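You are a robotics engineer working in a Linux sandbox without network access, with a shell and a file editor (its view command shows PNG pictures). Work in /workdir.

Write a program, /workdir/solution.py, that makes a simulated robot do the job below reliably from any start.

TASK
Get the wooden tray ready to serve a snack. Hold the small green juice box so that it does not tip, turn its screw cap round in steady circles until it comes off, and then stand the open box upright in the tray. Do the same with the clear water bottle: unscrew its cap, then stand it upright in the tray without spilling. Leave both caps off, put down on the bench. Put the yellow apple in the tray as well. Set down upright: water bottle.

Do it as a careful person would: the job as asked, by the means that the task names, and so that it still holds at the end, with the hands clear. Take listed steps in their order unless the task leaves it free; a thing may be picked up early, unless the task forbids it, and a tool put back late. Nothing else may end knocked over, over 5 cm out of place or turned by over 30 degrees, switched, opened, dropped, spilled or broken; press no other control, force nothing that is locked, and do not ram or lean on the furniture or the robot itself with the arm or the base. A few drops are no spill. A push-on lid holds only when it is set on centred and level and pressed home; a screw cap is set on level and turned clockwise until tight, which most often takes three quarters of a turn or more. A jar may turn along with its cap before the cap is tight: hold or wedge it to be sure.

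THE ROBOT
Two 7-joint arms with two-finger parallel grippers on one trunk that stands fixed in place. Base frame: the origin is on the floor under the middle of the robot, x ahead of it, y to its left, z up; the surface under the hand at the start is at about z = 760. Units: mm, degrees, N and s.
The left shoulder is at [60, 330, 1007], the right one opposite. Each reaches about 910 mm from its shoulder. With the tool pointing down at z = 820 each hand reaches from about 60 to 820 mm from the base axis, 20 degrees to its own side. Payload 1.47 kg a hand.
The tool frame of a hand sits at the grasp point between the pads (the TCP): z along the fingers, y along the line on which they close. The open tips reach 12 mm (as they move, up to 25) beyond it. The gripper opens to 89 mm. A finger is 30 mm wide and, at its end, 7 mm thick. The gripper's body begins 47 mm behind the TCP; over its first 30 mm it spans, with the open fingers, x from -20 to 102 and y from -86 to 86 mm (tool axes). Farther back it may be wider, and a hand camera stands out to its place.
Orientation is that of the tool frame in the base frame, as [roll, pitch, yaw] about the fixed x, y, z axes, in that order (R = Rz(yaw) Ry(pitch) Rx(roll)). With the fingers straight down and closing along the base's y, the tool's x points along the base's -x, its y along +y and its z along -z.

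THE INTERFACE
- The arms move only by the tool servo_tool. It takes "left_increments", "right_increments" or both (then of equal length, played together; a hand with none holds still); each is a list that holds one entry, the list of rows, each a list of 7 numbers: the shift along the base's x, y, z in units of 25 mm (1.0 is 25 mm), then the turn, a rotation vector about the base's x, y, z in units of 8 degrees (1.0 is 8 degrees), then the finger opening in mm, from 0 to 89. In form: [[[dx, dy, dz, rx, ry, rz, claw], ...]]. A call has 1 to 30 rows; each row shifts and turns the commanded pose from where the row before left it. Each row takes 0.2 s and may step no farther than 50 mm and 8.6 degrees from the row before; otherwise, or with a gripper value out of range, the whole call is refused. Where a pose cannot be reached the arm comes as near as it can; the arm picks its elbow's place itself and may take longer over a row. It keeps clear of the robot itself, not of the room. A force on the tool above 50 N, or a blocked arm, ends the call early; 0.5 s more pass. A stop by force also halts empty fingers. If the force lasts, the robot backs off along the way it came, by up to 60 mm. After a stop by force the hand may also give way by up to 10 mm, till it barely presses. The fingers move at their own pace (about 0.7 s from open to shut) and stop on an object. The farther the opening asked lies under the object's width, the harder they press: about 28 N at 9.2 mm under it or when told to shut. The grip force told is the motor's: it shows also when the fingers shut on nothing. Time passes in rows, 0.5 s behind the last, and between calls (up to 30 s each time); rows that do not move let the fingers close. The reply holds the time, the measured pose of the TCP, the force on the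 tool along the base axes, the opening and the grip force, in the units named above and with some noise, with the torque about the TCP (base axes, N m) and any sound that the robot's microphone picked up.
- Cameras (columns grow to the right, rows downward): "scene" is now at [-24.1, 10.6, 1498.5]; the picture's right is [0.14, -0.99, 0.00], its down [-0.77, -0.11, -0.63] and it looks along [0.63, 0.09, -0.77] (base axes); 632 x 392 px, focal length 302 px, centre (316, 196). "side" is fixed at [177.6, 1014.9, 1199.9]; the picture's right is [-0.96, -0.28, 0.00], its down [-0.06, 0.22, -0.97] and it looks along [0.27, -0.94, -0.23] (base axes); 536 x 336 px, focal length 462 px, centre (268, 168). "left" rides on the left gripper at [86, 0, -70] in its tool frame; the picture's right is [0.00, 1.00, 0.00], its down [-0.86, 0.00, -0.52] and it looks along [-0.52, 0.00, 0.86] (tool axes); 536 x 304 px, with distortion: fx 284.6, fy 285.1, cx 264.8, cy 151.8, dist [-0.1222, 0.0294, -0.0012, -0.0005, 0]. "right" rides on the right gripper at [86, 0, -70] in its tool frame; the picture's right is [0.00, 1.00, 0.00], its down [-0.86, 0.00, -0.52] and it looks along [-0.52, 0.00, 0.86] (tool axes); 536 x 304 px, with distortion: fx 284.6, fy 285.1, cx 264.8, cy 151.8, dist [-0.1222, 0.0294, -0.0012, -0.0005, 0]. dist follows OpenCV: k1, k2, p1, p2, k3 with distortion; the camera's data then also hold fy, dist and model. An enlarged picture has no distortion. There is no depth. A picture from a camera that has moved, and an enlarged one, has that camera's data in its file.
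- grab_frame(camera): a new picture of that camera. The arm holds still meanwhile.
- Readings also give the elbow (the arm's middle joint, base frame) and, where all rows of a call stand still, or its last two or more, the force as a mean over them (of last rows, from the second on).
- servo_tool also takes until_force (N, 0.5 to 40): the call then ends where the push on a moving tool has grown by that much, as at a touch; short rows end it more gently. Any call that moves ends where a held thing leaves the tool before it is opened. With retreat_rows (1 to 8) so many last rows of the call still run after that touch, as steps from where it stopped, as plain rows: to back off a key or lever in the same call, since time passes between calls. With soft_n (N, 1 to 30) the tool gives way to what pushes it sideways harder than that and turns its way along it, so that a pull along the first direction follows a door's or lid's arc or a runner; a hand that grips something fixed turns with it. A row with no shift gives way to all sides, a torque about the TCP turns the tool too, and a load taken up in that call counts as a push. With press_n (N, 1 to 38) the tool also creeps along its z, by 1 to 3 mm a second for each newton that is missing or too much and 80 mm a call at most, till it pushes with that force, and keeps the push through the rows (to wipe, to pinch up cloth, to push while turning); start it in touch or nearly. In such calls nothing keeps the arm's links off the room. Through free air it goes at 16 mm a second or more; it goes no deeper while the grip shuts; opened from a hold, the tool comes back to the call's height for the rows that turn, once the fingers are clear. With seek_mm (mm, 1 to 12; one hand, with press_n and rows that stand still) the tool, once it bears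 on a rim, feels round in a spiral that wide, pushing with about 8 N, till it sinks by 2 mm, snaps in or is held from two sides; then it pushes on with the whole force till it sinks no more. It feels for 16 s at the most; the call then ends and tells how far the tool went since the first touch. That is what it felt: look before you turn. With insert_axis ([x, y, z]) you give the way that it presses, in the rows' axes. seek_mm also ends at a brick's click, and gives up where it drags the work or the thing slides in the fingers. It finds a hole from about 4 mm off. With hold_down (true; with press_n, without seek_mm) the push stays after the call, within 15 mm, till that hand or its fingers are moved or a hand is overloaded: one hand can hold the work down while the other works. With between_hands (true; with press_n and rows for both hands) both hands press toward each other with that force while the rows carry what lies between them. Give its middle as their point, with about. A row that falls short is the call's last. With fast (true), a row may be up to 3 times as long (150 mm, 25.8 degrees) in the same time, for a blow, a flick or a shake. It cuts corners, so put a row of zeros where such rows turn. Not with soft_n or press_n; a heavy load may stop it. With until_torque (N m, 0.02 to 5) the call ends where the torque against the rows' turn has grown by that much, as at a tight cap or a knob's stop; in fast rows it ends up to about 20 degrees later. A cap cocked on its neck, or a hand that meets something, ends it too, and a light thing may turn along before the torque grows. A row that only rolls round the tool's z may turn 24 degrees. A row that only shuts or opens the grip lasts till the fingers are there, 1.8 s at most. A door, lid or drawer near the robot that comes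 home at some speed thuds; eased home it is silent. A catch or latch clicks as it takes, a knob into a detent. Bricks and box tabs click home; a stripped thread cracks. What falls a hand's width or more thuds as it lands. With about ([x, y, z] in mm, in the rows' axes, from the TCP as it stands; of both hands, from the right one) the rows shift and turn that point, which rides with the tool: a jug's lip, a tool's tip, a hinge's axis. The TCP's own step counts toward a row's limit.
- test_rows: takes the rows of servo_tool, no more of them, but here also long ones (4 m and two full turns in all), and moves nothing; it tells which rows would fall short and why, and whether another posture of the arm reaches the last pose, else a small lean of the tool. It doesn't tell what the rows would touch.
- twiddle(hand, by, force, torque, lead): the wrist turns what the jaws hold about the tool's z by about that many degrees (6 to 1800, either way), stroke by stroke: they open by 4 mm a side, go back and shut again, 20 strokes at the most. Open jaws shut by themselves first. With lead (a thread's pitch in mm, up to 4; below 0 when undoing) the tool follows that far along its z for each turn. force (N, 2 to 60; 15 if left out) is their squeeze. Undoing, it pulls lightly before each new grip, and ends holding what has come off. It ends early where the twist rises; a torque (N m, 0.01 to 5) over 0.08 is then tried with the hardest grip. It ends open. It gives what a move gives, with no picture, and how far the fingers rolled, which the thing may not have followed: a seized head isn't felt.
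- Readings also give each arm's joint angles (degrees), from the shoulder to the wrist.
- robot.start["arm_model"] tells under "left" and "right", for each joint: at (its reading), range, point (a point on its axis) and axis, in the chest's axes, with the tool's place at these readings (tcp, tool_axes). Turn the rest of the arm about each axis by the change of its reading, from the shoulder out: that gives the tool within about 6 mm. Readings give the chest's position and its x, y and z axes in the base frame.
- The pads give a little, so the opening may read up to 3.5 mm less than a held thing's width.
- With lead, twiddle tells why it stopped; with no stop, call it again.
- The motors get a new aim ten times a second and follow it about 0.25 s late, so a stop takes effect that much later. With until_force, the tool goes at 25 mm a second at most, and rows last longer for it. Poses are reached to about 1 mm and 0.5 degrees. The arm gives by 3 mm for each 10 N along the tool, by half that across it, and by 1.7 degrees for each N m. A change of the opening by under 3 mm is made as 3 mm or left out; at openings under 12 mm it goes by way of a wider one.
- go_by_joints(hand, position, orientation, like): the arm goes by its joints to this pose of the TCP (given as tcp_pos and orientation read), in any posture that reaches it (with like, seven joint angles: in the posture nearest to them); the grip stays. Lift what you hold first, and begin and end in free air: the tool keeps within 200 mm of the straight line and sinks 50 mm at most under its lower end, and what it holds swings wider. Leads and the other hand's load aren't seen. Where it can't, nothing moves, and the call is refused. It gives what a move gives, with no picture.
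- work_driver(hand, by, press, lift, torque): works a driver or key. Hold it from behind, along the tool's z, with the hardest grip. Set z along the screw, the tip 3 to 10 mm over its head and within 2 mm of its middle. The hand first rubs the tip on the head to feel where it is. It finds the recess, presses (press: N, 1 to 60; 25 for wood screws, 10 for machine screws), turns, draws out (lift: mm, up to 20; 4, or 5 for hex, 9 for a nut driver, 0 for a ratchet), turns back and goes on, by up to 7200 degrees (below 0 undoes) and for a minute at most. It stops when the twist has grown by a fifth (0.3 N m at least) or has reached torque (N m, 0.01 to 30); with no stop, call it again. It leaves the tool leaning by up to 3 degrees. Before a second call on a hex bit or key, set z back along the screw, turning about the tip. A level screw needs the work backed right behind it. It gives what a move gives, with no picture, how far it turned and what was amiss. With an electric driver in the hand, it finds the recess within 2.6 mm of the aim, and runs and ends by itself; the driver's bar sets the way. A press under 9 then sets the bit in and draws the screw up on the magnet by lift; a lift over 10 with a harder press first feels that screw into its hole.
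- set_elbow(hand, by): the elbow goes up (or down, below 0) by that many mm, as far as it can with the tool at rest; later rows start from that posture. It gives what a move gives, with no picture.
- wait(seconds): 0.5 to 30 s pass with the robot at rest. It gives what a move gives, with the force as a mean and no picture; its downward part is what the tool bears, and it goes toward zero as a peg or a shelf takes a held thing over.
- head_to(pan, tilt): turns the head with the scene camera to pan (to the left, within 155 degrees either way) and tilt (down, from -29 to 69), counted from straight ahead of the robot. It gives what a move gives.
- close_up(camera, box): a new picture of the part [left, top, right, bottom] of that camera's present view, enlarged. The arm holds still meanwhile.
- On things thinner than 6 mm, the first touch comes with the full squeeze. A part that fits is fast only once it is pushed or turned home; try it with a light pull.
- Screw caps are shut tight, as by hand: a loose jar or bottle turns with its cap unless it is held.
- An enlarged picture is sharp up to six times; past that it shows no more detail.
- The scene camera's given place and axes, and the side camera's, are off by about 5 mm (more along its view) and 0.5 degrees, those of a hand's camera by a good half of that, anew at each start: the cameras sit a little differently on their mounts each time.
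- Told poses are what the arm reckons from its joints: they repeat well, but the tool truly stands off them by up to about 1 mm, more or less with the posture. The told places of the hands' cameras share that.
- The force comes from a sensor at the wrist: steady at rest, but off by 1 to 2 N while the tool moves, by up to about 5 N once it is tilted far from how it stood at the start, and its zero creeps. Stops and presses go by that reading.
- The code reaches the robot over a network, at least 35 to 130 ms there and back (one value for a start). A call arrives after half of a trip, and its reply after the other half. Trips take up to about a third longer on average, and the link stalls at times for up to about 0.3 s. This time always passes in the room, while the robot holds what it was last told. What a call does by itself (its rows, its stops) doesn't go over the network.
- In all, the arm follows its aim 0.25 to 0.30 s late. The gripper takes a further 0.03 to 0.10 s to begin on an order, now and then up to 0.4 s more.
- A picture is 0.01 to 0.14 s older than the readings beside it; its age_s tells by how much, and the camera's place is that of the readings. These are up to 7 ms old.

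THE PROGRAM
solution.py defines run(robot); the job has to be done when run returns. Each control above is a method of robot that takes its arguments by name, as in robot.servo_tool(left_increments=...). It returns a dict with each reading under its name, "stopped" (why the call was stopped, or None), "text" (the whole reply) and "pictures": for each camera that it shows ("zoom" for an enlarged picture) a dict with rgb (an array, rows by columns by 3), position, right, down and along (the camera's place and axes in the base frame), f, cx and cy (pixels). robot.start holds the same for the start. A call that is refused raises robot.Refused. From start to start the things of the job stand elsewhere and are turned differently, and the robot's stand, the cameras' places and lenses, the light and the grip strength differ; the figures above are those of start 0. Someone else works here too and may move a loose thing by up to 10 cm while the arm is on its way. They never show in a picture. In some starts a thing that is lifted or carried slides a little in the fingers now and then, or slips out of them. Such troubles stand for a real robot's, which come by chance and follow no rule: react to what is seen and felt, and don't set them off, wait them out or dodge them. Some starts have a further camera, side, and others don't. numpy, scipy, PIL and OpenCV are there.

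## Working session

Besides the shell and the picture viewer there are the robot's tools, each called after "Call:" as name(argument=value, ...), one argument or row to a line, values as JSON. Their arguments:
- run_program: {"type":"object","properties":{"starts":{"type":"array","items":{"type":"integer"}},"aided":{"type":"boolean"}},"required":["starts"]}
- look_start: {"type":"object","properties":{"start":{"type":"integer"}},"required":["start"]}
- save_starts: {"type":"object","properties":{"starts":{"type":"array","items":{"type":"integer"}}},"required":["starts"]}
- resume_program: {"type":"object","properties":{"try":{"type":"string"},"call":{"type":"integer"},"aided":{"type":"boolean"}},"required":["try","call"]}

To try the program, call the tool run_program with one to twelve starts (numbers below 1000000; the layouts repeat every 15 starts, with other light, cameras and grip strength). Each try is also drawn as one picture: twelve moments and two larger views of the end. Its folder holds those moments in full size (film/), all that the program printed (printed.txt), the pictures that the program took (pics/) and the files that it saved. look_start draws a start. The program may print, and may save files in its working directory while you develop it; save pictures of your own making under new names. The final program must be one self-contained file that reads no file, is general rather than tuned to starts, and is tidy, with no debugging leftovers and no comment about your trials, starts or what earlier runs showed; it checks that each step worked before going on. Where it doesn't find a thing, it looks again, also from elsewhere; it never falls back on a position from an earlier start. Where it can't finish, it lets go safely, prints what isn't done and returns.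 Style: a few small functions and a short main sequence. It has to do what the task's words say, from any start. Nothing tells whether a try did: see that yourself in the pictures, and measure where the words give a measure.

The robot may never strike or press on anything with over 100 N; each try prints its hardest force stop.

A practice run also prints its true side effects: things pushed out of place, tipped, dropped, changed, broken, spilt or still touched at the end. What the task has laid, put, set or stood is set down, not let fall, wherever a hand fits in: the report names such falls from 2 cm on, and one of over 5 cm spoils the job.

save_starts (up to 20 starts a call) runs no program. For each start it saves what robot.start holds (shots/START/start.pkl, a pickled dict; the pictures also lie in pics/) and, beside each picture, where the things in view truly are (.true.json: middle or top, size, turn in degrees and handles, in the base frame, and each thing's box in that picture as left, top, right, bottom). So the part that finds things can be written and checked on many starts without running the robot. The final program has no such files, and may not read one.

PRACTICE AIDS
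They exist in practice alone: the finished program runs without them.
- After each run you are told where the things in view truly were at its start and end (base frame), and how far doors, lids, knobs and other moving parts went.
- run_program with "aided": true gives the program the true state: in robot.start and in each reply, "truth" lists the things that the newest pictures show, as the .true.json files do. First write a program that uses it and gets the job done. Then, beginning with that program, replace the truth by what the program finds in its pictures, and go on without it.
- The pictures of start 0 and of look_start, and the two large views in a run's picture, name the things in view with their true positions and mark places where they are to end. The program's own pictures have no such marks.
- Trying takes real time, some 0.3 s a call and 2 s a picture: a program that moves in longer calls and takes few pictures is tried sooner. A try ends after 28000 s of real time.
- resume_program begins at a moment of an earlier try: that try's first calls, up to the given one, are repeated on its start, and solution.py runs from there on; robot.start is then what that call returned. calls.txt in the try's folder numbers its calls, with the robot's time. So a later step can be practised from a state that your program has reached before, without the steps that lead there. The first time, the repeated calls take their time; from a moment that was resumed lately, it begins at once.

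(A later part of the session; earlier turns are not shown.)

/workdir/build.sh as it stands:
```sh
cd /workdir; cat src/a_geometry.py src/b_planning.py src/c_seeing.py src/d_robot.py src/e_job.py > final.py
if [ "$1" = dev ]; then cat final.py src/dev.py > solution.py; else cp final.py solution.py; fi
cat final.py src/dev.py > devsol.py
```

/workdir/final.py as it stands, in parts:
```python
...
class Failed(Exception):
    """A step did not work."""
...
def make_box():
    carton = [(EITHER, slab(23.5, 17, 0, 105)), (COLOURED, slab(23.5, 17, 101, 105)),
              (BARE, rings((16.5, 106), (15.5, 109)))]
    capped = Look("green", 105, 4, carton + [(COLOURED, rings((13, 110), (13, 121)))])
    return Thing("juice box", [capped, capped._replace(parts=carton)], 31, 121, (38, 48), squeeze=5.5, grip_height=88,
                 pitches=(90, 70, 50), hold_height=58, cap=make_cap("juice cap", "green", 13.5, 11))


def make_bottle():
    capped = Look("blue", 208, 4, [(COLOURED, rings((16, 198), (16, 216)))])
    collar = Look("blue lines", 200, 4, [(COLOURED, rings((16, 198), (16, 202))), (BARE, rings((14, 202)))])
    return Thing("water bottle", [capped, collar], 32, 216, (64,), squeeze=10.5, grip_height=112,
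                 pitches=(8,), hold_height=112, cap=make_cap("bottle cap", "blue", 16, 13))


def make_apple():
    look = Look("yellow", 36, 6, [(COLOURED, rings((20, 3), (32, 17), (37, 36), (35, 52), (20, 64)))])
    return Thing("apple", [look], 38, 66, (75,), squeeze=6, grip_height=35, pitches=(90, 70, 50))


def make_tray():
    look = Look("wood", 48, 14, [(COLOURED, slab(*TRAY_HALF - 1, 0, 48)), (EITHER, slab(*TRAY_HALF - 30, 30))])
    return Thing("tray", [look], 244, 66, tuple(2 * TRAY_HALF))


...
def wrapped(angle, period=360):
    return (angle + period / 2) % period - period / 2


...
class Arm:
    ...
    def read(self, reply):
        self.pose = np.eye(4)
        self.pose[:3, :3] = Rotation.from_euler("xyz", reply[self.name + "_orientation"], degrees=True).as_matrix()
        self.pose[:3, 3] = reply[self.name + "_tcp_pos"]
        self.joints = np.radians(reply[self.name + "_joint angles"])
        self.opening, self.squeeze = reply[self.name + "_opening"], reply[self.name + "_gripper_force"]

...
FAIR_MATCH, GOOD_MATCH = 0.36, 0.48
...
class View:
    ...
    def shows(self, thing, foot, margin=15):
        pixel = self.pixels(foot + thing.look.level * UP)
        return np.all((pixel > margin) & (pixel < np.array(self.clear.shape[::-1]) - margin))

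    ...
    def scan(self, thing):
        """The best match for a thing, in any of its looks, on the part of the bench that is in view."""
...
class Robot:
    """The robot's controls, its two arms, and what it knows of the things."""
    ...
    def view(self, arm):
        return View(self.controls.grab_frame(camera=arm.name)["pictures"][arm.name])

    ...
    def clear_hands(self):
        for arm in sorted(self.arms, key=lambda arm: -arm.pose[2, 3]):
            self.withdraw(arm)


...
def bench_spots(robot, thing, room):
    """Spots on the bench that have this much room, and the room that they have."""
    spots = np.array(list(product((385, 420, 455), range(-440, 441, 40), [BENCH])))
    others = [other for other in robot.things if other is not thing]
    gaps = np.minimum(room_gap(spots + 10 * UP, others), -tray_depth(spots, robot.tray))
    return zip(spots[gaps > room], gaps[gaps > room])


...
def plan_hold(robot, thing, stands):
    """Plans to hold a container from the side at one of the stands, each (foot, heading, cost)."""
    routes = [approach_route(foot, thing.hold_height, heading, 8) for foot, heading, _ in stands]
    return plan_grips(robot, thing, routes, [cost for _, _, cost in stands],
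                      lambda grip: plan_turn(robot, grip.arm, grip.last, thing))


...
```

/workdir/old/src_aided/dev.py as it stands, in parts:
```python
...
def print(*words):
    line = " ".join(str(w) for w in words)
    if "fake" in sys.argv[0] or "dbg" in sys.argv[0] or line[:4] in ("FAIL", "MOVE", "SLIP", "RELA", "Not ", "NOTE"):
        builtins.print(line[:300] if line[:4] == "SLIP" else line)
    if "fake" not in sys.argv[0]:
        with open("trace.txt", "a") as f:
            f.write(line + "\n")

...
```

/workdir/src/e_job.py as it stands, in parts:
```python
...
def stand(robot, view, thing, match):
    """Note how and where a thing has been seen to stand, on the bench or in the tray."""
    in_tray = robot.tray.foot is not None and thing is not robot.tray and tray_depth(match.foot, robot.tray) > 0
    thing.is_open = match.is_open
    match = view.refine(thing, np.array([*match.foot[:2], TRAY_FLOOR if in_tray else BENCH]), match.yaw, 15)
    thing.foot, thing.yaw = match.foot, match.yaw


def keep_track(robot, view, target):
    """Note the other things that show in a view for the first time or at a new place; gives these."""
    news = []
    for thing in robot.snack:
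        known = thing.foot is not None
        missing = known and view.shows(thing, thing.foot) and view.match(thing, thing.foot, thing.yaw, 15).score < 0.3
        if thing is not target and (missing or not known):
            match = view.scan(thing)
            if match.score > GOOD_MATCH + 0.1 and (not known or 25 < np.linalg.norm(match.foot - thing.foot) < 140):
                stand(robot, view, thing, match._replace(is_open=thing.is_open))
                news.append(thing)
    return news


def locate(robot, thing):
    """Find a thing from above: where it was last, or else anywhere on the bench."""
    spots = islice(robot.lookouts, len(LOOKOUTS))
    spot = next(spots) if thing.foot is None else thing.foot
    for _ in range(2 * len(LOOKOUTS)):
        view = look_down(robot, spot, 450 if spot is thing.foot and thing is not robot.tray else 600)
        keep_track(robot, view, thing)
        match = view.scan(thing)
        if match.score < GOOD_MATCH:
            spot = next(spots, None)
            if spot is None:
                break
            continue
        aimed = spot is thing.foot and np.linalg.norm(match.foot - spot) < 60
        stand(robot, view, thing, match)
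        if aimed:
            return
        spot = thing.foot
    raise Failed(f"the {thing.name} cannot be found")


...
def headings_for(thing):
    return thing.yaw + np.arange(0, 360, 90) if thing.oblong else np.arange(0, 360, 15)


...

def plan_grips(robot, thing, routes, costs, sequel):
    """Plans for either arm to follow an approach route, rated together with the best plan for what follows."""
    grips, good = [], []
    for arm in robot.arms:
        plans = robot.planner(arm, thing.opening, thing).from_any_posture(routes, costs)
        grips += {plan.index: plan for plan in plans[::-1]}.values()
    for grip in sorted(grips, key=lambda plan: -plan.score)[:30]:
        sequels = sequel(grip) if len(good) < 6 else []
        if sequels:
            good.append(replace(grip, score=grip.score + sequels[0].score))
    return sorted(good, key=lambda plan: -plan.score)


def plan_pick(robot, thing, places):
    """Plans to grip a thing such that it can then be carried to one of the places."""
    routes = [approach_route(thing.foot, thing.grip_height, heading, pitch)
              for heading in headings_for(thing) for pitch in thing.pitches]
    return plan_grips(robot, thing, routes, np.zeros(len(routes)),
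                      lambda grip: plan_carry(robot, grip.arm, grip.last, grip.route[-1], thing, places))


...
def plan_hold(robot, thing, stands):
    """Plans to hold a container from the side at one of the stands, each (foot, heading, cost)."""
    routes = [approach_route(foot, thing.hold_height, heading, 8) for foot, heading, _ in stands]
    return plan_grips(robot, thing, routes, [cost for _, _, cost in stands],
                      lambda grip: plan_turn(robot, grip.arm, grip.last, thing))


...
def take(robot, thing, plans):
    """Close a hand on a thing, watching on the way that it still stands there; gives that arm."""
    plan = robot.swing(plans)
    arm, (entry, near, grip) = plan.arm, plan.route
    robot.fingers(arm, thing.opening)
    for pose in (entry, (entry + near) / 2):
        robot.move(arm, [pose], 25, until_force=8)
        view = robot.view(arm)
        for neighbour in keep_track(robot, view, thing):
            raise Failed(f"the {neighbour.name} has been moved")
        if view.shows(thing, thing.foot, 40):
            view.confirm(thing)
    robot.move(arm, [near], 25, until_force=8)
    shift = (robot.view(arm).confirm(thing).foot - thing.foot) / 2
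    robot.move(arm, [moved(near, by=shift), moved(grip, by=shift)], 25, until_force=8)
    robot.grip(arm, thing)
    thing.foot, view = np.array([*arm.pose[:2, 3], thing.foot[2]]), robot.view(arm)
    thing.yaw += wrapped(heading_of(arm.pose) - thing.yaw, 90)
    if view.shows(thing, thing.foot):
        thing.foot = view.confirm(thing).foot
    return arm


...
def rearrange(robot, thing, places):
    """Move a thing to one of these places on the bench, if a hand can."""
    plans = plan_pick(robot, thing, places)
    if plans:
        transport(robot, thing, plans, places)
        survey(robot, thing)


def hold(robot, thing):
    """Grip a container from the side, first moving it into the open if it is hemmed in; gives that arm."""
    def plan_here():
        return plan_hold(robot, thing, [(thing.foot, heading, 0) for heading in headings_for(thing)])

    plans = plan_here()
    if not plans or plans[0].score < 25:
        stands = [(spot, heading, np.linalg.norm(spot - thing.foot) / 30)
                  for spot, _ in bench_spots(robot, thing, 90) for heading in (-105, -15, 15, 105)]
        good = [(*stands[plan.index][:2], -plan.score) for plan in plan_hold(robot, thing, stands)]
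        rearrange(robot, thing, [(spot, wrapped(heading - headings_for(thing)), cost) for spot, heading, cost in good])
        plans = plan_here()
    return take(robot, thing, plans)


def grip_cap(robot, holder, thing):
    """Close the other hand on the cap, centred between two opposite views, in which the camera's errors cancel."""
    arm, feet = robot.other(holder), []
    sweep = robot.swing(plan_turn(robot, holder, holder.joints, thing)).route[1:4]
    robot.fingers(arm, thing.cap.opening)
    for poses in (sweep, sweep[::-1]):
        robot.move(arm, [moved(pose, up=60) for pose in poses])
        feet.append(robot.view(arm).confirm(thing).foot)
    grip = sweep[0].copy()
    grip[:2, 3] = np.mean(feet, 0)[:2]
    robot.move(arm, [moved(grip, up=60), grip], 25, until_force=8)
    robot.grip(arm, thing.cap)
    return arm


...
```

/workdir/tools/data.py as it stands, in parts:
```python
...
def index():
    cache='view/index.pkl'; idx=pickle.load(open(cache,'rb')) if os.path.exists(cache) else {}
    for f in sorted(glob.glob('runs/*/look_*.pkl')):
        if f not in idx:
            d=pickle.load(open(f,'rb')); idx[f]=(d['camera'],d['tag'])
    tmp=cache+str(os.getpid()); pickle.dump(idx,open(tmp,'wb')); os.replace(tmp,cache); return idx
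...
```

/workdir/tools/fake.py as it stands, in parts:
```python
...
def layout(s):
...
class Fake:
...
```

Call:
run_program(
  starts=[38,39,40,41,42,43],
  aided=true,
)

```text
start 38: the program ran to its end; ended at 825 s after 378 calls; force stops 0; side effects: none; picture: runs/013_start38/film.png
truly, at the start (base frame, mm): juice box middle [480.0, -209.0, 819.0], turned 90.0 degrees; tray top [855.0, -9.0, 772.0], turned 69.0 degrees; water bottle middle [419.0, 342.0, 866.0], turned -103.0 degrees; apple middle [362.0, -123.0, 793.0], turned -167.0 degrees; lid middle [419.0, 342.0, 970.0], turned -103.0 degrees; lid middle [480.0, -209.0, 876.0], turned 90.0 degrees
truly, at the end (base frame, mm): juice box middle [837.0, 138.0, 831.0], turned 136.0 degrees; tray top [855.0, -9.0, 772.0], turned 69.0 degrees; water bottle middle [883.0, -38.0, 878.0], turned -145.0 degrees; apple middle [791.0, -84.0, 805.0], turned -106.0 degrees
truly, parts that move: scalloped lunch box front wall turns from 0 (shut) to 90 (open) degrees: 89.3 at the start, 89.3 to 89.3 on the way, 89.3 at the end; scalloped lunch box left front flap turns from 0 (shut) to 90 (open) degrees: 89.7 at the start, 89.7 to 89.7 on the way, 89.7 at the end; scalloped lunch box right front flap turns from 0 (shut) to 90 (open) degrees: 89.7 at the start, 89.7 to 89.7 on the way, 89.7 at the end; scalloped lunch box left wall turns from 0 (shut) to 90 (open) degrees: 89.3 at the start, 89.3 to 89.3 on the way, 89.3 at the end; scalloped lunch box right wall turns from 0 (shut) to 90 (open) degrees: 89.3 at the start, 89.3 to 89.3 on the way, 89.3 at the end; scalloped lunch box left back flap turns from 0 (shut) to 90 (open) degrees: 89.7 at the start, 89.7 to 89.7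 on the way, 89.7 at the end; scalloped lunch box right back flap turns from 0 (shut) to 90 (open) degrees: 89.7 at the start, 89.7 to 89.7 on the way, 89.7 at the end; scalloped lunch box back wall turns from 0 (shut) to 90 (open) degrees: 89.3 at the start, 89.3 to 89.3 on the way, 89.3 at the end
NOTE misled about tray [-29.  -27.9]
NOTE misled about juice box [ 44.2 -51. ]
FAIL serve the juice box is not where it should be
NOTE misled about water bottle [20.  44.2]
FAIL uncap the water bottle is not where it should be
NOTE misled about apple [ 74.1 -59.3]
FAIL serve the apple is not where it should be

start 39: the program ran to its end; ended at 802 s after 362 calls; force stops 0; side effects: none; picture: runs/013_start39/film.png
truly, at the start (base frame, mm): juice box middle [302.0, -17.0, 819.0], turned 138.0 degrees; tray top [818.0, 49.0, 772.0], turned 115.0 degrees; water bottle middle [420.0, 304.0, 866.0], turned 149.0 degrees; apple middle [359.0, -195.0, 793.0], turned -167.0 degrees; lid middle [420.0, 304.0, 970.0], turned 149.0 degrees; lid middle [302.0, -17.0, 876.0], turned 138.0 degrees
truly, at the end (base frame, mm): juice box middle [823.0, -55.0, 831.0], turned -18.0 degrees; tray top [818.0, 49.0, 772.0], turned 115.0 degrees; water bottle middle [828.0, 193.0, 878.0], turned 109.0 degrees; apple middle [793.0, 97.0, 805.0], turned 132.0 degrees
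truly, parts that move: sixth folded box blank right back flap turns from 0 (shut) to 90 (open) degrees: -0.3 at the start, -0.3 to -0.3 on the way, -0.3 at the end; fourth folded box blank left back flap turns from 0 (shut) to 90 (open) degrees: 0.5 at the start, 0.5 to 0.5 on the way, 0.5 at the end; seventh folded box blank right back flap turns from 0 (shut) to 90 (open) degrees: -0.1 at the start, -0.1 to -0.1 on the way, -0.1 at the end; first folded box blank right back flap turns from 0 (shut) to 90 (open) degrees: 0 at the start, 0 to 0 on the way, 0 at the end; sixth folded box blank right skirt turns from 0 (shut) to 90 (open) degrees: 0.2 at the start, 0.2 to 0.2 on the way, 0.2 at the end; fourth folded box blank left skirt turns from 0 (shut) to 90 (open) degrees: -0.2 at the start, -0.2 to -0.2 on the way, -0.2 at the end; seventh folded box blank right skirt turns from 0 (shut) to 90 (open) degrees: 0 at the start, 0 to 0 on the way, 0 at the end; first folded box blank right skirt turns from 0 (shut) to 90 (open) degrees: 0 at the start, 0 to 0 on the way, 0 at the end
NOTE misled about tray [ -0.5 -40.3]
NOTE misled about juice box [-76.4 -22.1]
FAIL serve the juice box is not where it should be
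NOTE misled about water bottle [61.5 69.7]
FAIL uncap the water bottle is not where it should be
NOTE misled about apple [ 45.3 -23.7]
FAIL serve the apple is not where it should be

start 40: the program ran to its end; ended at 856 s after 387 calls; force stops 0; side effects: none; picture: runs/013_start40/film.png
truly, at the start (base frame, mm): juice box middle [378.0, -42.0, 819.0], turned -18.0 degrees; tray top [779.0, 118.0, 772.0], turned -53.0 degrees; water bottle middle [477.0, 97.0, 866.0], turned 2.0 degrees; apple middle [450.0, -316.0, 793.0], turned 86.0 degrees; lid middle [477.0, 97.0, 970.0], turned 2.0 degrees; lid middle [378.0, -42.0, 876.0], turned -18.0 degrees
truly, at the end (base frame, mm): juice box middle [827.0, -7.0, 831.0], turned 47.0 degrees; tray top [779.0, 118.0, 772.0], turned -53.0 degrees; water bottle middle [875.0, 115.0, 878.0], turned 21.0 degrees; apple middle [765.0, 139.0, 805.0], turned 128.0 degrees
truly, parts that move: scalloped lunch box front wall turns from 0 (shut) to 90 (open) degrees: 89.3 at the start, 89.3 to 89.3 on the way, 89.3 at the end; scalloped lunch box right front flap turns from 0 (shut) to 90 (open) degrees: 89.7 at the start, 89.7 to 89.7 on the way, 89.7 at the end; sixth folded box blank right back flap turns from 0 (shut) to 90 (open) degrees: -0.3 at the start, -0.3 to -0.3 on the way, -0.3 at the end; scalloped lunch box right wall turns from 0 (shut) to 90 (open) degrees: 89.3 at the start, 89.3 to 89.3 on the way, 89.3 at the end; scalloped lunch box left front flap turns from 0 (shut) to 90 (open) degrees: 89.7 at the start, 89.7 to 89.7 on the way, 89.7 at the end; scalloped lunch box left wall turns from 0 (shut) to 90 (open) degrees: 89.3 at the start, 89.3 to 89.3 on the way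, 89.3 at the end; scalloped lunch box back wall turns from 0 (shut) to 90 (open) degrees: 89.3 at the start, 89.3 to 89.3 on the way, 89.3 at the end; scalloped lunch box left back flap turns from 0 (shut) to 90 (open) degrees: 89.7 at the start, 89.7 to 89.7 on the way, 89.7 at the end
NOTE misled about juice box [22.4 24.5]
FAIL uncap the juice box is not where it should be
NOTE misled about tray [ 16.2 -52.3]
FAIL serve the tray has been moved
NOTE misled about apple [21.6 52.9]
FAIL serve the apple is not where it should be

start 41: the program ran to its end; ended at 781 s after 343 calls; force stops 0; side effects: none; picture: runs/013_start41/film.png
truly, at the start (base frame, mm): juice box middle [440.0, -86.0, 819.0], turned -25.0 degrees; tray top [671.0, 153.0, 772.0], turned 0.0 degrees; water bottle middle [369.0, 111.0, 866.0], turned -3.0 degrees; apple middle [394.0, -178.0, 793.0], turned -126.0 degrees; lid middle [369.0, 111.0, 970.0], turned -3.0 degrees; lid middle [440.0, -86.0, 876.0], turned -25.0 degrees
truly, at the end (base frame, mm): juice box middle [541.0, 193.0, 831.0], turned 9.0 degrees; tray top [671.0, 153.0, 772.0], turned 0.0 degrees; water bottle middle [541.0, 83.0, 878.0], turned -23.0 degrees; apple middle [723.0, 120.0, 806.0], turned -105.0 degrees
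truly, parts that move: scalloped lunch box front wall turns from 0 (shut) to 90 (open) degrees: 89.3 at the start, 89.3 to 89.3 on the way, 89.3 at the end; scalloped lunch box left front flap turns from 0 (shut) to 90 (open) degrees: 89.7 at the start, 89.7 to 89.7 on the way, 89.7 at the end; scalloped lunch box right front flap turns from 0 (shut) to 90 (open) degrees: 89.7 at the start, 89.7 to 89.7 on the way, 89.7 at the end; scalloped lunch box left wall turns from 0 (shut) to 90 (open) degrees: 89.3 at the start, 89.3 to 89.3 on the way, 89.3 at the end; scalloped lunch box right wall turns from 0 (shut) to 90 (open) degrees: 89.3 at the start, 89.3 to 89.3 on the way, 89.3 at the end; scalloped lunch box left back flap turns from 0 (shut) to 90 (open) degrees: 89.7 at the start, 89.7 to 89.7 on the way, 89.7 at the end; scalloped lunch box right back flap turns from 0 (shut) to 90 (open) degrees: 89.7 at the start, 89.7 to 89.7 on the way, 89.7 at the end; scalloped lunch box back wall turns from 0 (shut) to 90 (open) degrees: 89.3 at the start, 89.3 to 89.3 on the way, 89.3 at the end
NOTE misled about juice box [ 0.6 29. ]
FAIL uncap the juice box is not where it should be
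NOTE misled about tray [ 49.8 -14.1]
FAIL serve the left arm was stopped in row 6 (left hand): the held thing left the tool; the commanded pose is now the measured one
NOTE misled about water bottle [-15.  -30.8]
FAIL uncap the water bottle is not where it should be

start 42: the program ran to its end; ended at 654 s after 288 calls; force stops 0; side effects: none; picture: runs/013_start42/film.png
truly, at the start (base frame, mm): juice box middle [307.0, 88.0, 819.0], turned 91.0 degrees; tray top [807.0, 160.0, 772.0], turned -94.0 degrees; water bottle middle [446.0, 218.0, 866.0], turned 177.0 degrees; apple middle [438.0, -241.0, 793.0], turned -169.0 degrees; lid middle [446.0, 218.0, 970.0], turned 177.0 degrees; lid middle [307.0, 88.0, 876.0], turned 91.0 degrees
truly, at the end (base frame, mm): juice box middle [834.0, 29.0, 831.0], turned 12.0 degrees; tray top [807.0, 160.0, 772.0], turned -94.0 degrees; water bottle middle [727.0, 39.0, 879.0], turned 98.0 degrees; apple middle [841.0, 179.0, 806.0], turned -109.0 degrees
truly, parts that move: box blank right wall turns from 0 (shut) to 90 (open) degrees: 0.1 at the start, 0 to 0.1 on the way, 0.1 at the end; box blank right skirt turns from 0 (shut) to 90 (open) degrees: 148.5 at the start, 148.4 to 148.5 on the way, 148.4 at the end; box blank right lid flap turns from 0 (shut) to 90 (open) degrees: 160.2 at the start, 160.2 to 160.2 on the way, 160.2 at the end; box blank right front flap turns from 0 (shut) to 90 (open) degrees: -0.2 at the start, -0.3 to -0.2 on the way, -0.3 at the end; box blank lid turns from -179 (shut) to 0 (open) degrees: -179.1 at the start, -179.1 to -179.1 on the way, -179.1 at the end; box blank front skirt turns from 0 (shut) to 90 (open) degrees: 23.7 at the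 start, 23.7 to 23.8 on the way, 23.8 at the end; sixth folded box blank right back flap turns from 0 (shut) to 90 (open) degrees: -0.3 at the start, -0.3 to -0.3 on the way, -0.3 at the end; fourth folded box blank left back flap turns from 0 (shut) to 90 (open) degrees: 0.5 at the start, 0.5 to 0.5 on the way, 0.5 at the end
NOTE misled about tray [-73.7  29.5]
NOTE misled about juice box [ 4.  27.2]
FAIL serve the juice box is not where it should be
NOTE misled about apple [ 23.9 -59.7]
FAIL serve the apple is not where it should be

start 43: the program ran to its end; ended at 750 s after 333 calls; force stops 0; side effects: none; picture: runs/013_start43/film.png
truly, at the start (base frame, mm): juice box middle [396.0, -150.0, 819.0], turned 18.0 degrees; tray top [807.0, 141.0, 772.0], turned 11.0 degrees; water bottle middle [405.0, 425.0, 866.0], turned 14.0 degrees; apple middle [451.0, -306.0, 793.0], turned -93.0 degrees; lid middle [396.0, -150.0, 876.0], turned 18.0 degrees; lid middle [405.0, 425.0, 970.0], turned 14.0 degrees
truly, at the end (base frame, mm): juice box middle [896.0, 200.0, 832.0], turned 79.0 degrees; tray top [807.0, 141.0, 772.0], turned 11.0 degrees; water bottle middle [876.0, 82.0, 879.0], turned -66.0 degrees; apple middle [680.0, 112.0, 805.0], turned -112.0 degrees
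truly, parts that move: scalloped lunch box front wall turns from 0 (shut) to 90 (open) degrees: 89.3 at the start, 89.3 to 89.3 on the way, 89.3 at the end; scalloped lunch box left front flap turns from 0 (shut) to 90 (open) degrees: 89.7 at the start, 89.7 to 89.7 on the way, 89.7 at the end; scalloped lunch box right front flap turns from 0 (shut) to 90 (open) degrees: 89.7 at the start, 89.7 to 89.7 on the way, 89.7 at the end; scalloped lunch box left wall turns from 0 (shut) to 90 (open) degrees: 89.3 at the start, 89.3 to 89.3 on the way, 89.3 at the end; scalloped lunch box right wall turns from 0 (shut) to 90 (open) degrees: 89.3 at the start, 89.3 to 89.3 on the way, 89.3 at the end; scalloped lunch box left back flap turns from 0 (shut) to 90 (open) degrees: 89.7 at the start, 89.7 to 89.7 on the way, 89.7 at the end; scalloped lunch box right back flap turns from 0 (shut) to 90 (open) degrees: 89.7 at the start, 89.7 to 89.7 on the way, 89.7 at the end; scalloped lunch box left skirt turns from 0 (shut) to 90 (open) degrees: 89.3 at the start, 89.3 to 89.3 on the way, 89.3 at the end
NOTE misled about juice box [-36.4 -13.7]
FAIL uncap the juice box is not where it should be
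NOTE misled about tray [ 19.3 -91.6]
FAIL serve the tray has been moved
```

```bash
cd /workdir; python tools/brief.py runs/013_* | grep -v FAIL; grep -B16 -A34 "FAIL serve the left" runs/013_start41/trace.txt | grep -vE "picture|go_by" | sed -E 's/\[ *-?[0-9]+\. +-?[0-9]+\. [^]]*\]//' | cut -c1-210; cat view/fake_rand.log | cut -c1-220
```

```text
013_start38 jR105 jL46 jR61 jL-17 wR54 wR54 wR-12 aL17 aL17 | conf apple 0.00 [ 2.6 15.3] | stand 0.64 water | sag 6 | gain 0.03 | F 6@419.9 | pics 96 | err 90 confirm apple 0.00 [ 2.6
013_start39 jR101 jR48 jL-28 jR8 wR53 wR55 wL16 aL22 aR31 | conf juice box 0.00 [ 12.8  | stand 0.71 juice | sag 6 | gain 0.01 | F 4@549.2 | pics 96 | err 111 confirm water bottle 0.0
013_start40 jL96 jR98 jL38 jL-8 jL8 wR54 wL23 aR27 aL37 | conf apple 0.40 [-12.4 -39. | stand 0.65 apple | sag 6 | gain 0.34 | F 3@494.8 | pics 103 | err 16 confirm apple 0.40 [-12.
013_start41 jR68 jR70 jL17 jL3 jR-5 wL50 wR54 aL10 | conf juice box 0.46 [-1.1 - | stand 0.62 apple | sag 6 | gain 0.03 | F 3@586.6 | pics 91 | err 4 stand apple [ 396.2 -174
013_start42 jR31 jL7 jR-4 wR55 aL39 aL39 | conf apple 0.32 [-24.1  40. | stand 0.6 apple | sag 3 | gain 0.01 | F 4@323.3 | pics 78 | err 17 confirm apple 0.32 [-24.
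013_start43 jR106 jL26 jL23 jL31 wR54 wL15 aR34 | conf water bottle 0.58 [0.8 | stand 0.64 water | sag 3 | gain 0.43 | F 3@415.2 | pics 90 | err 5 confirm water bottle 0.6
      confirm juice box 0.79 [-0.3 -1.7] err [ 1.2 -0.8] 
    316.8 servo_tool left [ 467.1 -320.1  937.6] h-101 F [ 0.2 -0.1  0.2] w 70.4 0.0  
      confirm juice box 0.84 [-1.1 -2.4] err [ 0.4 -1.6] 
    321.8 servo_tool left [ 457.8 -363.5  848.3] h-101 F [ 0.3 -0.1  0.2] w 70.4 0.0  
    323.5 servo_tool left [ 457.7 -363.5  848.2] h-101 F [-0.8 -0.5  1. ] w 45.5 9.4  
    324.6 wait left [ 457.8 -363.4  848.2] h-101 F [-0.8 -0.6  1.2] w 45.5 8.6  
      confirm juice box 0.83 [2.2 0.2] err [ 2.  -0.2] 
carry juice box (-19, array([853.6, 174.5, 860.2]))
    328.3 servo_tool left [ 458.4 -362.8  868.9] h-101 F [0.5 0.1 2. ] w 45.3 9.4  
        TRUE juice box  -> [ 456. -376.  819.] -12.0 0
      sag juice box 0.0
    330.1 servo_tool left [ 457.4 -363.3  918.1] h-101 F [0.  0.1 0.3] w 41.6 0.0  stopped in row 6 (left hand): the held thing left the tool; the commanded pose is now the measured one
        TRUE juice box  -> [ 454. -372.  819.] -11.0 0
FAIL serve the left arm was stopped in row 6 (left hand): the held thing left the tool; the commanded pose is now the measured one
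    331.8 servo_tool left [ 457.4 -363.2  918.2] h-101 F [0.2 0.1 0. ] w 69.7 0.0  
    334.2 servo_tool left [ 466.3 -322.3 1007.4] h-101 F [ 0.3 -0.4 -0.3] w 69.7 0.1  
    335.4 servo_tool left [ 465.8 -322.5 1054.7] h-101 F [ 0.5 -0.2  0.5] w 69.7 0.0  
serve juice box
survey tray
      scan tray 0.78 [672.7 157.  760. ] err [1.7 4. ]
  stand tray [672.7 157.  760. ] 0 0.78  err [1.7 4. ]
      scan juice box 0.76 [ 455.2 -371.3  760. ] err [1.2 0.7]
  stand juice box [ 455.2 -371.3  760. ] 169 0.76 open err [1.2 0.7]
  plan_pick juice box 20.3s [('right', -5), ('right', -6), ('right', -17), ('right', -20), ('right', -23), ('right', -29)]
take juice box ('right', -5)
    383.8 servo_tool right [ 433.5 -368.1 1055.1] h-11 F [ 0.4 -0.3  0.2] w 69.9 0.0  
    384.6 servo_tool right [ 433.5 -367.1 1055.1] h-11 F [ 0.4 -0.4  0.2] w 69.9 0.0  
      confirm juice box 0.77 [ 0.8 -1.2] err [ 2.  -0.5] 
    387.7 servo_tool right [ 433.4 -366.2 1002.5] h-11 F [ 0.3 -0.2  0.1] w 69.9 0.0  
      confirm juice box 0.82 [-0.2 -0.8] err [ 1.1 -0.1] 
    390.7 servo_tool right [ 433.2 -367.6  947.5] h-11 F [ 0.6 -0.2  0.2] w 69.9 0.1  
15 cpu 89 t 454 calls 187 short 0 DONE ev 0  jR43 jL21 wR53 aL43
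16 cpu 149 t 562 calls 245 short 0 DONE ev 0  jL102 jR45 jL-4 wR54 wL-13 aR15
17 cpu 135 t 510 calls 218 short 0 DONE ev 0  jR104 jR44 jL1 wR57 wR-4 aR40
18 cpu 100 t 523 calls 226 short 0 DONE ev 0  jL105 jR41 jL22 wR53 wL29 aR40
19 cpu 58 t 485 calls 205 short 0 DONE ev 0  jL97 jL37 wR54 wL11 aR51
20 cpu 72 t 537 calls 230 short 0 DONE ev 0  jR104 jR47 jL0 wR56 wL-22 aL28
21 cpu 65 t 545 calls 237 short 0 DONE ev 0  jL92 jR28 jL21 wR54 wR13 aR47
22 cpu 95 t 540 calls 235 short 0 DONE ev 0  jR97 jL42 jL-13 wR53 wL-10 aR31
23 cpu 145 t 521 calls 223 short 0 DONE ev 0  jR105 jR45 jR0 wR55 wL13 aL34
24 cpu 162 t 545 calls 236 short 0 DONE ev 0  jR89 jL42 jR0 wR52 wL-1 aR55
25 cpu 112 t 487 calls 206 short 0 DONE ev 0  jR38 jL-5 wR53 wL16 aR29
26 cpu 95 t 524 calls 225 short 0 DONE ev 0  jR92 jR46 jL-26 wR56 wL14 aL35
27 cpu 106 t 522 calls 224 short 0 DONE ev 0  jL43 jR32 jL13 wR56 wL20 aR28
28 cpu 67 t 497 calls 209 short 0 DONE ev 0  jR47 jL-1 wR54 wL6 aR45
29 cpu 82 t 532 calls 229 short 0 DONE ev 0  jR102 jL42 jL-2 wL54 wL15 aL23
30 cpu 39 t 58 calls 29 short 0 NOT DONE ev 0 ['FAIL uncap no arm finds a free way', 'FAIL uncap no arm finds a free way', 'FAIL uncap no arm finds a free way', 'FAIL uncap no arm finds a free way', 'FAIL uncap no arm fi
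31 cpu 105 t 533 calls 230 short 0 DONE ev 0  jL108 jR46 jR10 wR43 wL9 aL20
32 cpu 93 t 495 calls 208 short 0 DONE ev 0  jL31 jL-6 wR56 wL11 aL55
33 cpu 97 t 521 calls 223 short 0 DONE ev 0  jL91 jR36 jR-8 wR54 wL2 aR46
34 cpu 114 t 540 calls 230 short 0 DONE ev 0  jR75 jL41 jL-11 wR54 wL11 aL46
35 cpu 133 t 492 calls 210 short 0 DONE ev 0  jL88 jR45 jL-20 wL54 aL40
36 cpu 131 t 493 calls 207 short 0 DONE ev 0  jL38 jL19 wR52 wL-2 aL26
37 cpu 102 t 531 calls 227 short 0 DONE ev 0  jR45 jL-3 wR54 wL-1 aL31
38 cpu 96 t 485 calls 205 short 0 DONE ev 0  jL29 jL-26 wR54 wL16 aL48
39 cpu 123 t 606 calls 269 short 0 DONE ev 0  jL105 jR45 jL4 wL54 wL60 wL-58 aL16
40 cpu 75 t 433 calls 179 short 0 DONE ev 0  jR34 jL26 wR55 aR34
41 cpu 71 t 486 calls 208 short 0 DONE ev 0  jL103 jR44 jL25 wR52 aR28
42 cpu 73 t 485 calls 208 short 0 DONE ev 0  jL92 jR35 jL10 wR56 aL33
43 cpu 57 t 441 calls 181 short 0 DONE ev 0  jL29 jL22 wR54 aL49
44 cpu 46 t 476 calls 200 short 0 DONE ev 0  jR39 jL9 wR53 aL33
45 cpu 70 t 499 calls 213 short 0 DONE ev 0  jL89 jR28 jL3 wR53 aR45
46 cpu 63 t 493 calls 207 short 2 DONE ev 0  jL42 jL11 wR54 wL15 aL39
47 cpu 56 t 491 calls 203 short 0 DONE ev 0  jR44 jL12 wR54 wL-6 aL25
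48 cpu 52 t 491 calls 208 short 0 DONE ev 0  jL103 jR44 jL22 wR53 aR40
49 cpu 60 t 526 calls 224 short 0 DONE ev 0  jL105 jR48 jL20 wR55 wL-20 aL36
50 cpu 55 t 490 calls 210 short 0 DONE ev 0  jL105 jR45 jL20 wL53 aR29
51 cpu 58 t 476 calls 199 short 0 DONE ev 0  jR34 jL18 wR54 wL4 aR33
52 cpu 69 t 533 calls 231 short 0 DONE ev 0  jL65 jL41 jR-28 wR53 wL22 aR42
53 cpu 53 t 434 calls 176 short 0 DONE ev 0  jL40 jL15 wL54 aL43
54 cpu 56 t 491 calls 207 short 0 DONE ev 0  jL41 jL17 wR54 wR-22 aR14
```

```bash
cd /workdir && export OMP_NUM_THREADS=1 OPENBLAS_NUM_THREADS=1; python - <<'EOF'
import sys; sys.path.insert(0,'tools')
import fake,numpy as np
for s in (30,39):
    print(s,{k:(v[0].round(),round(v[1])) for k,v in fake.layout(s).items()})
for s in range(15):
    L=fake.layout(s); d=lambda a,b: round(np.linalg.norm((L[a][0]-L[b][0])[:2]))
    print(s,d('juice box','water bottle'),d('juice box','apple'),d('apple','water bottle'),end=' | ')
EOF
grep -vE "go_by|picture|scan|servo" view/fake_30.txt | sed -n 12,34p | cut -c1-150
```

```text
30 {'juice box': (array([337., -20., 819.]), -147), 'water bottle': (array([406., 339., 866.]), 0), 'apple': (array([ 462., -282.,  793.]), 0), 'tray': (array([630.,  74., 772.]), 33)}
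39 {'juice box': (array([404., 208., 819.]), -9), 'water bottle': (array([343.,  46., 866.]), 0), 'apple': (array([ 277., -292.,  793.]), 0), 'tray': (array([863.,  -6., 772.]), -127)}
0 512 194 702 | 1 103 214 317 | 2 152 352 504 | 3 354 351 685 | 4 251 265 514 | 5 150 245 354 | 6 196 333 153 | 7 253 497 270 | 8 554 146 468 | 9 342 187 503 | 10 171 283 414 | 11 209 103 290 | 12 190 354 459 | 13 575 165 732 | 14 454 165 606 |   stand juice box [336.1 -19.6 760. ] 33 0.90  err [-0.5  0.1]
  plan_hold juice box 0.4s []
  plan_hold juice box 1.2s []
rearrange juice box
  plan_pick juice box 1.8s []
  plan_hold juice box 0.1s []
take juice box []
FAIL uncap no arm finds a free way
uncap juice box
survey juice box
  stand juice box [337.1 -18.9 760. ] 33 0.90  err [0.5 0.8]
  plan_hold juice box 0.2s []
  plan_hold juice box 0.6s []
rearrange juice box
  plan_pick juice box 0.9s []
  plan_hold juice box 0.3s []
take juice box []
FAIL uncap no arm finds a free way
uncap juice box
survey juice box
  stand juice box [337.2 -19.1 760. ] 33 0.90  err [0.6 0.6]
  plan_hold juice box 0.2s []
  plan_hold juice box 1.0s []
```

```bash
cd /workdir && export OMP_NUM_THREADS=1 OPENBLAS_NUM_THREADS=1; cat > dev/p1.py <<'EOF'
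import sys,time; sys.path.insert(0,'tools'); sys.path.insert(0,'.')
import fake,numpy as np, final as S
from itertools import product
def setup(s):
    f=fake.Fake(S,s); f.rng=np.random.default_rng(0)
    things=[S.make_box(),S.make_bottle(),S.make_apple()]; tray=S.make_tray()
    for t in things+[tray]: t.foot=np.r_[f.obj[t.name][0][:2],760.]; t.yaw=f.obj[t.name][1]
    r=S.Robot(f,tray,things); r.clear_hands(); return r,things
if __name__=='__main__':
    r,(box,bottle,apple)=setup(30)
    for room in (90,60):
        spots=[s for s,_ in S.bench_spots(r,box,room)]; print(room,[tuple(s[:2].astype(int).tolist()) for s in spots])
        for heads in ((-105,-15,15,105),range(-135,136,30),range(-120,121,15)):
            stands=[(s,h,0) for s in spots+[box.foot] for h in heads]; t=time.time()
            print('  ',len(stands),[(p.arm.name[0],stands[p.index][0][:2].round().tolist(),stands[p.index][1],round(p.score)) for p in S.plan_hold(r,box,stands)],'%.1f'%(time.time()-t))
EOF
python dev/p1.py
```

```text
90 [(385, -440), (385, -400), (385, -160), (385, -120), (385, 200), (420, -440), (420, -160), (455, -440)]
   36 [] 0.6
   90 [('r', [420.0, -160.0], -45, 27), ('l', [385.0, -400.0], -45, 24), ('l', [385.0, -160.0], -75, 22), ('l', [385.0, -440.0], -75, 12), ('l', [385.0, -440.0], -45, 9), ('l', [420.0, -440.0], -45, -1)] 1.9
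   153 [('r', [420.0, -160.0], -45, 26), ('l', [385.0, -400.0], -45, 24), ('l', [420.0, -160.0], -30, 23), ('l', [385.0, -160.0], -75, 23), ('l', [385.0, -440.0], -45, 9), ('l', [420.0, -440.0], -45, -1)] 1.6
60 [(385, -440), (385, -400), (385, -360), (385, -200), (385, -160), (385, -120), (385, -80), (385, -40), (385, 160), (385, 200), (385, 240), (385, 440), (420, -440), (420, -400), (420, -160), (420, -120), (420, 200), (420, 240), (420, 440), (455, -440), (455, -400), (455, -160), (455, 200), (455, 240), (455, 440)]
   104 [('l', [455.0, -160.0], -15, 26), ('l', [420.0, -120.0], 15, 8), ('r', [455.0, -160.0], -15, -1)] 1.1
   260 [('l', [385.0, -200.0], -75, 27), ('l', [455.0, -160.0], -15, 26), ('l', [385.0, -400.0], -45, 24), ('l', [385.0, -160.0], -75, 22), ('l', [385.0, -440.0], -45, 5), ('l', [420.0, -440.0], -45, 0)] 1.8
   442 [('l', [455.0, -160.0], 0, 31), ('l', [455.0, -160.0], -15, 26), ('l', [385.0, -400.0], -45, 24), ('l', [420.0, -160.0], -30, 23), ('r', [385.0, -80.0], -45, 21), ('r', [385.0, -200.0], -75, 18)] 1.7
```

```bash
cd /workdir && python - <<'EOF'
def sub(path, *pairs):
    s=open(path).read()
    for old,new in pairs:
        assert s.count(old)==1,(path,old,s.count(old))
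        s=s.replace(old,new)
    open(path,'w').write(s)
s=open('src/e_job.py').read()
old=s[s.index('def keep_track('):s.index('def locate(')]
new='''def keep_track(robot, view, target):
    """Note the things besides the target that show for the first time or at a new place; tells if there are any."""
    news = False
    for thing in robot.snack:
        known = thing.foot is not None
        missing = known and view.shows(thing, thing.foot) and view.match(thing, thing.foot, thing.yaw, 15).score < 0.3
        if thing is not target and (missing or not known):
            match = view.scan(thing)
            if match.score > GOOD_MATCH + 0.1 and (not known or 25 < np.linalg.norm(match.foot - thing.foot) < 140):
                stand(robot, view, thing, match._replace(is_open=thing.is_open))
                news = True
    return news


'''
old2=s[s.index('def hold(robot'):s.index('def grip_cap(')]
new2='''def hold(robot, thing):
    """Grip a container from the side, first moving it into the open if it is hemmed in; gives that arm."""
    def plan_here():
        return plan_hold(robot, thing, [(thing.foot, heading, 0) for heading in headings_for(thing)])

    plans = plan_here()
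    if not plans or plans[0].score < 25:
        stands = [(spot, heading, np.linalg.norm(spot - thing.foot) / 30)
                  for spot, _ in bench_spots(robot, thing, 80) for heading in range(-135, 136, 30)]
        good = [(*stands[plan.index][:2], -plan.score) for plan in plan_hold(robot, thing, stands)]
        rearrange(robot, thing, [(spot, wrapped(heading - headings_for(thing)), cost) for spot, heading, cost in good])
        plans = plan_here()
    return take(robot, thing, plans)


'''
sub('src/e_job.py',(old,new),(old2,new2),
('''        for neighbour in keep_track(robot, view, thing):
            raise Failed(f"the {neighbour.name} has been moved")
''','''        if keep_track(robot, view, thing):
            raise Failed(f"something near the {thing.name} has been moved")
'''))
EOF
sh build.sh dev; export OMP_NUM_THREADS=1 OPENBLAS_NUM_THREADS=1; nohup python tools/fake.py 30 $(seq 0 14) $(seq 55 104) > view/fake_rand2.log 2>&1 &
sleep 570; cut -c1-150 view/fake_rand2.log
```

```text
30 cpu 62 t 527 calls 228 short 0 DONE ev 0  jL81 jR21 jL15 wR52 wR27 aR59
0 cpu 59 t 493 calls 206 short 0 DONE ev 0  jL32 jL15 wR54 wL4 aL35
1 cpu 69 t 560 calls 236 short 0 DONE ev 0  jR13 jL42 jL14 wR54 wL14 aR42
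2 cpu 67 t 535 calls 230 short 0 DONE ev 0  jL110 jR48 jL23 wR55 wL31 aL52
3 cpu 68 t 544 calls 233 short 0 DONE ev 0  jL103 jL47 jL3 wR54 wL7 aL32
4 cpu 50 t 466 calls 199 short 0 DONE ev 0  jL98 jR44 jL31 wR49 aL54
5 cpu 54 t 496 calls 211 short 0 DONE ev 0  jL85 jL27 jL8 wR56 aR48
6 cpu 53 t 485 calls 201 short 0 DONE ev 0  jL30 jL19 wL53 wL20 aR40
7 cpu 61 t 513 calls 219 short 0 DONE ev 0  jL102 jR44 jL10 wL54 wL-8 aR30
8 cpu 55 t 512 calls 218 short 0 DONE ev 0  jR104 jL46 jL-17 wR53 aL16
9 cpu 72 t 527 calls 228 short 0 DONE ev 0  jR100 jR46 jL7 wR55 wL3 aL31
10 cpu 86 t 564 calls 247 short 0 DONE ev 0  jR90 jL32 jL22 wR54 wL21 aR65 aL45
11 cpu 50 t 473 calls 198 short 0 DONE ev 0  jR77 jL31 jR-10 wL54 aR20
12 cpu 50 t 435 calls 179 short 0 DONE ev 0  jR30 jR-5 wR54 aL36
13 cpu 56 t 493 calls 206 short 0 DONE ev 0  jL27 jL30 wR53 wL16 aR35
14 cpu 55 t 491 calls 205 short 0 DONE ev 0  jL46 jL22 wR54 wL8 aL32
55 cpu 82 t 565 calls 246 short 0 DONE ev 0  jR29 jL64 jR-93 wR56 wL-23 aL17
56 cpu 58 t 475 calls 201 short 0 DONE ev 0  jR103 jL46 jL16 wR53 aR51
```

```bash
cd /workdir && pkill -f tools/fake.py; python - <<'EOF'
def sub(path, *pairs):
    s=open(path).read()
    for old,new in pairs:
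        assert s.count(old)==1,(path,old,s.count(old))
        s=s.replace(old,new)
    open(path,'w').write(s)
sub('src/e_job.py',
('def plan_grips(robot, thing, routes, costs, sequel):','def plan_grips(robot, thing, routes, costs, wanted, sequel):'),
('''key=lambda plan: -plan.score)[:30]:
        sequels = sequel(grip) if len(good) < 6 else []
''','''key=lambda plan: -plan.score)[:5 * wanted]:
        sequels = sequel(grip) if len(good) < wanted else []
'''),
('routes, np.zeros(len(routes)),\n','routes, np.zeros(len(routes)), 6,\n'),
('[cost for _, _, cost in stands],\n','[cost for _, _, cost in stands], 20,\n'))
EOF
sh build.sh dev; export OMP_NUM_THREADS=1 OPENBLAS_NUM_THREADS=1; python tools/fake.py $(seq 0 14) 30 $(seq 55 104) > view/fake_rand2.log 2>&1; echo finished
```

```text
Still running in the background as job /tmp/bash_jobs.1000/9b73b1287b95 (pid 5593).
```

```bash
cd /workdir; cut -c1-130 view/fake_rand2.log | sed -E 's/ cpu.*short/ short/'
```

```text
0 short 0 DONE ev 0  jL32 jL15 wR54 wL4 aL35
1 short 0 DONE ev 0  jR13 jL42 jL14 wR54 wL14 aR39
2 short 0 DONE ev 0  jL110 jR48 jL22 wR55 wL20 aL46
3 short 0 DONE ev 0  jL104 jL47 jL3 wR53 wL4 aR29
4 short 0 DONE ev 0  jL98 jR44 jL31 wR48 wR19 aL54
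5 short 0 DONE ev 0  jL85 jL25 jL4 wR57 aR46
6 short 0 DONE ev 0  jL30 jL19 wL53 wL22 aR40
7 short 0 DONE ev 0  jL102 jR44 jL11 wL54 wL11 aR39
8 short 0 DONE ev 0  jR104 jL46 jL-17 wR53 aL16
9 short 0 DONE ev 0  jR100 jR26 jL7 wR53 aL37
10 short 0 DONE ev 0  jR90 jL33 jL0 wR55 wL24 aL27
11 short 0 DONE ev 0  jR77 jL33 jR-10 wR49 wL5 aR23
12 short 0 DONE ev 0  jR30 jR-5 wR54 aL36
13 short 0 DONE ev 0  jL27 jL30 wR53 wL16 aR35
14 short 0 DONE ev 0  jL46 jL22 wR54 wL8 aL27
30 short 0 DONE ev 0  jL81 jR7 wR52 wR21 aR59
55 short 0 DONE ev 0  jR29 jL64 jR-93 wR56 wL-23 aL17
56 short 0 DONE ev 0  jR103 jL45 jL17 wR53 aL45
57 short 0 DONE ev 0  jL30 jL-4 wR57 wL15 aR33
58 short 0 DONE ev 0  jR95 jR45 jL25 wR49 aR47
59 short 0 DONE ev 0  jL38 jL-24 wL54 wL-18 aL14
60 short 0 DONE ev 0  jR99 jL37 jL-10 wR51 aL38
61 short 0 DONE ev 0  jR34 jL1 wL53 wR20 aR19
62 short 0 DONE ev 0  jR40 jL13 wR55 wL10 aL30
63 short 0 DONE ev 0  jR100 jL42 jR-8 wR54 wL18 aR26
64 short 0 DONE ev 0  jL78 jR47 jL22 wR55 wL13 aR39
65 short 0 DONE ev 0  jR102 jR46 jL-1 wR55 wL2 aR27
66 short 0 DONE ev 0  jL103 jR43 jR-12 wR54 wL8 aR33
67 short 0 DONE ev 0  jL25 wR54 aR39
68 short 0 DONE ev 0  jL28 jL22 wR49 wL18 aR33
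69 short 0 DONE ev 0  jR43 jL6 wR54 wL-24 aR23
70 short 0 DONE ev 0  jR69 jL39 jL18 wL53 aR60
71 short 0 DONE ev 0  jR36 jL19 wR52 wR-15 aL33
72 short 0 DONE ev 0  jL75 jL41 jL-20 wR55 wL-3 aR31
73 short 0 DONE ev 0 ['FAIL uncap there is no way to carry the bott'] jL42 jL26 wR34 wL7 aL36
74 short 0 DONE ev 0  jL41 jL14 wR54 wL20 aL27
```

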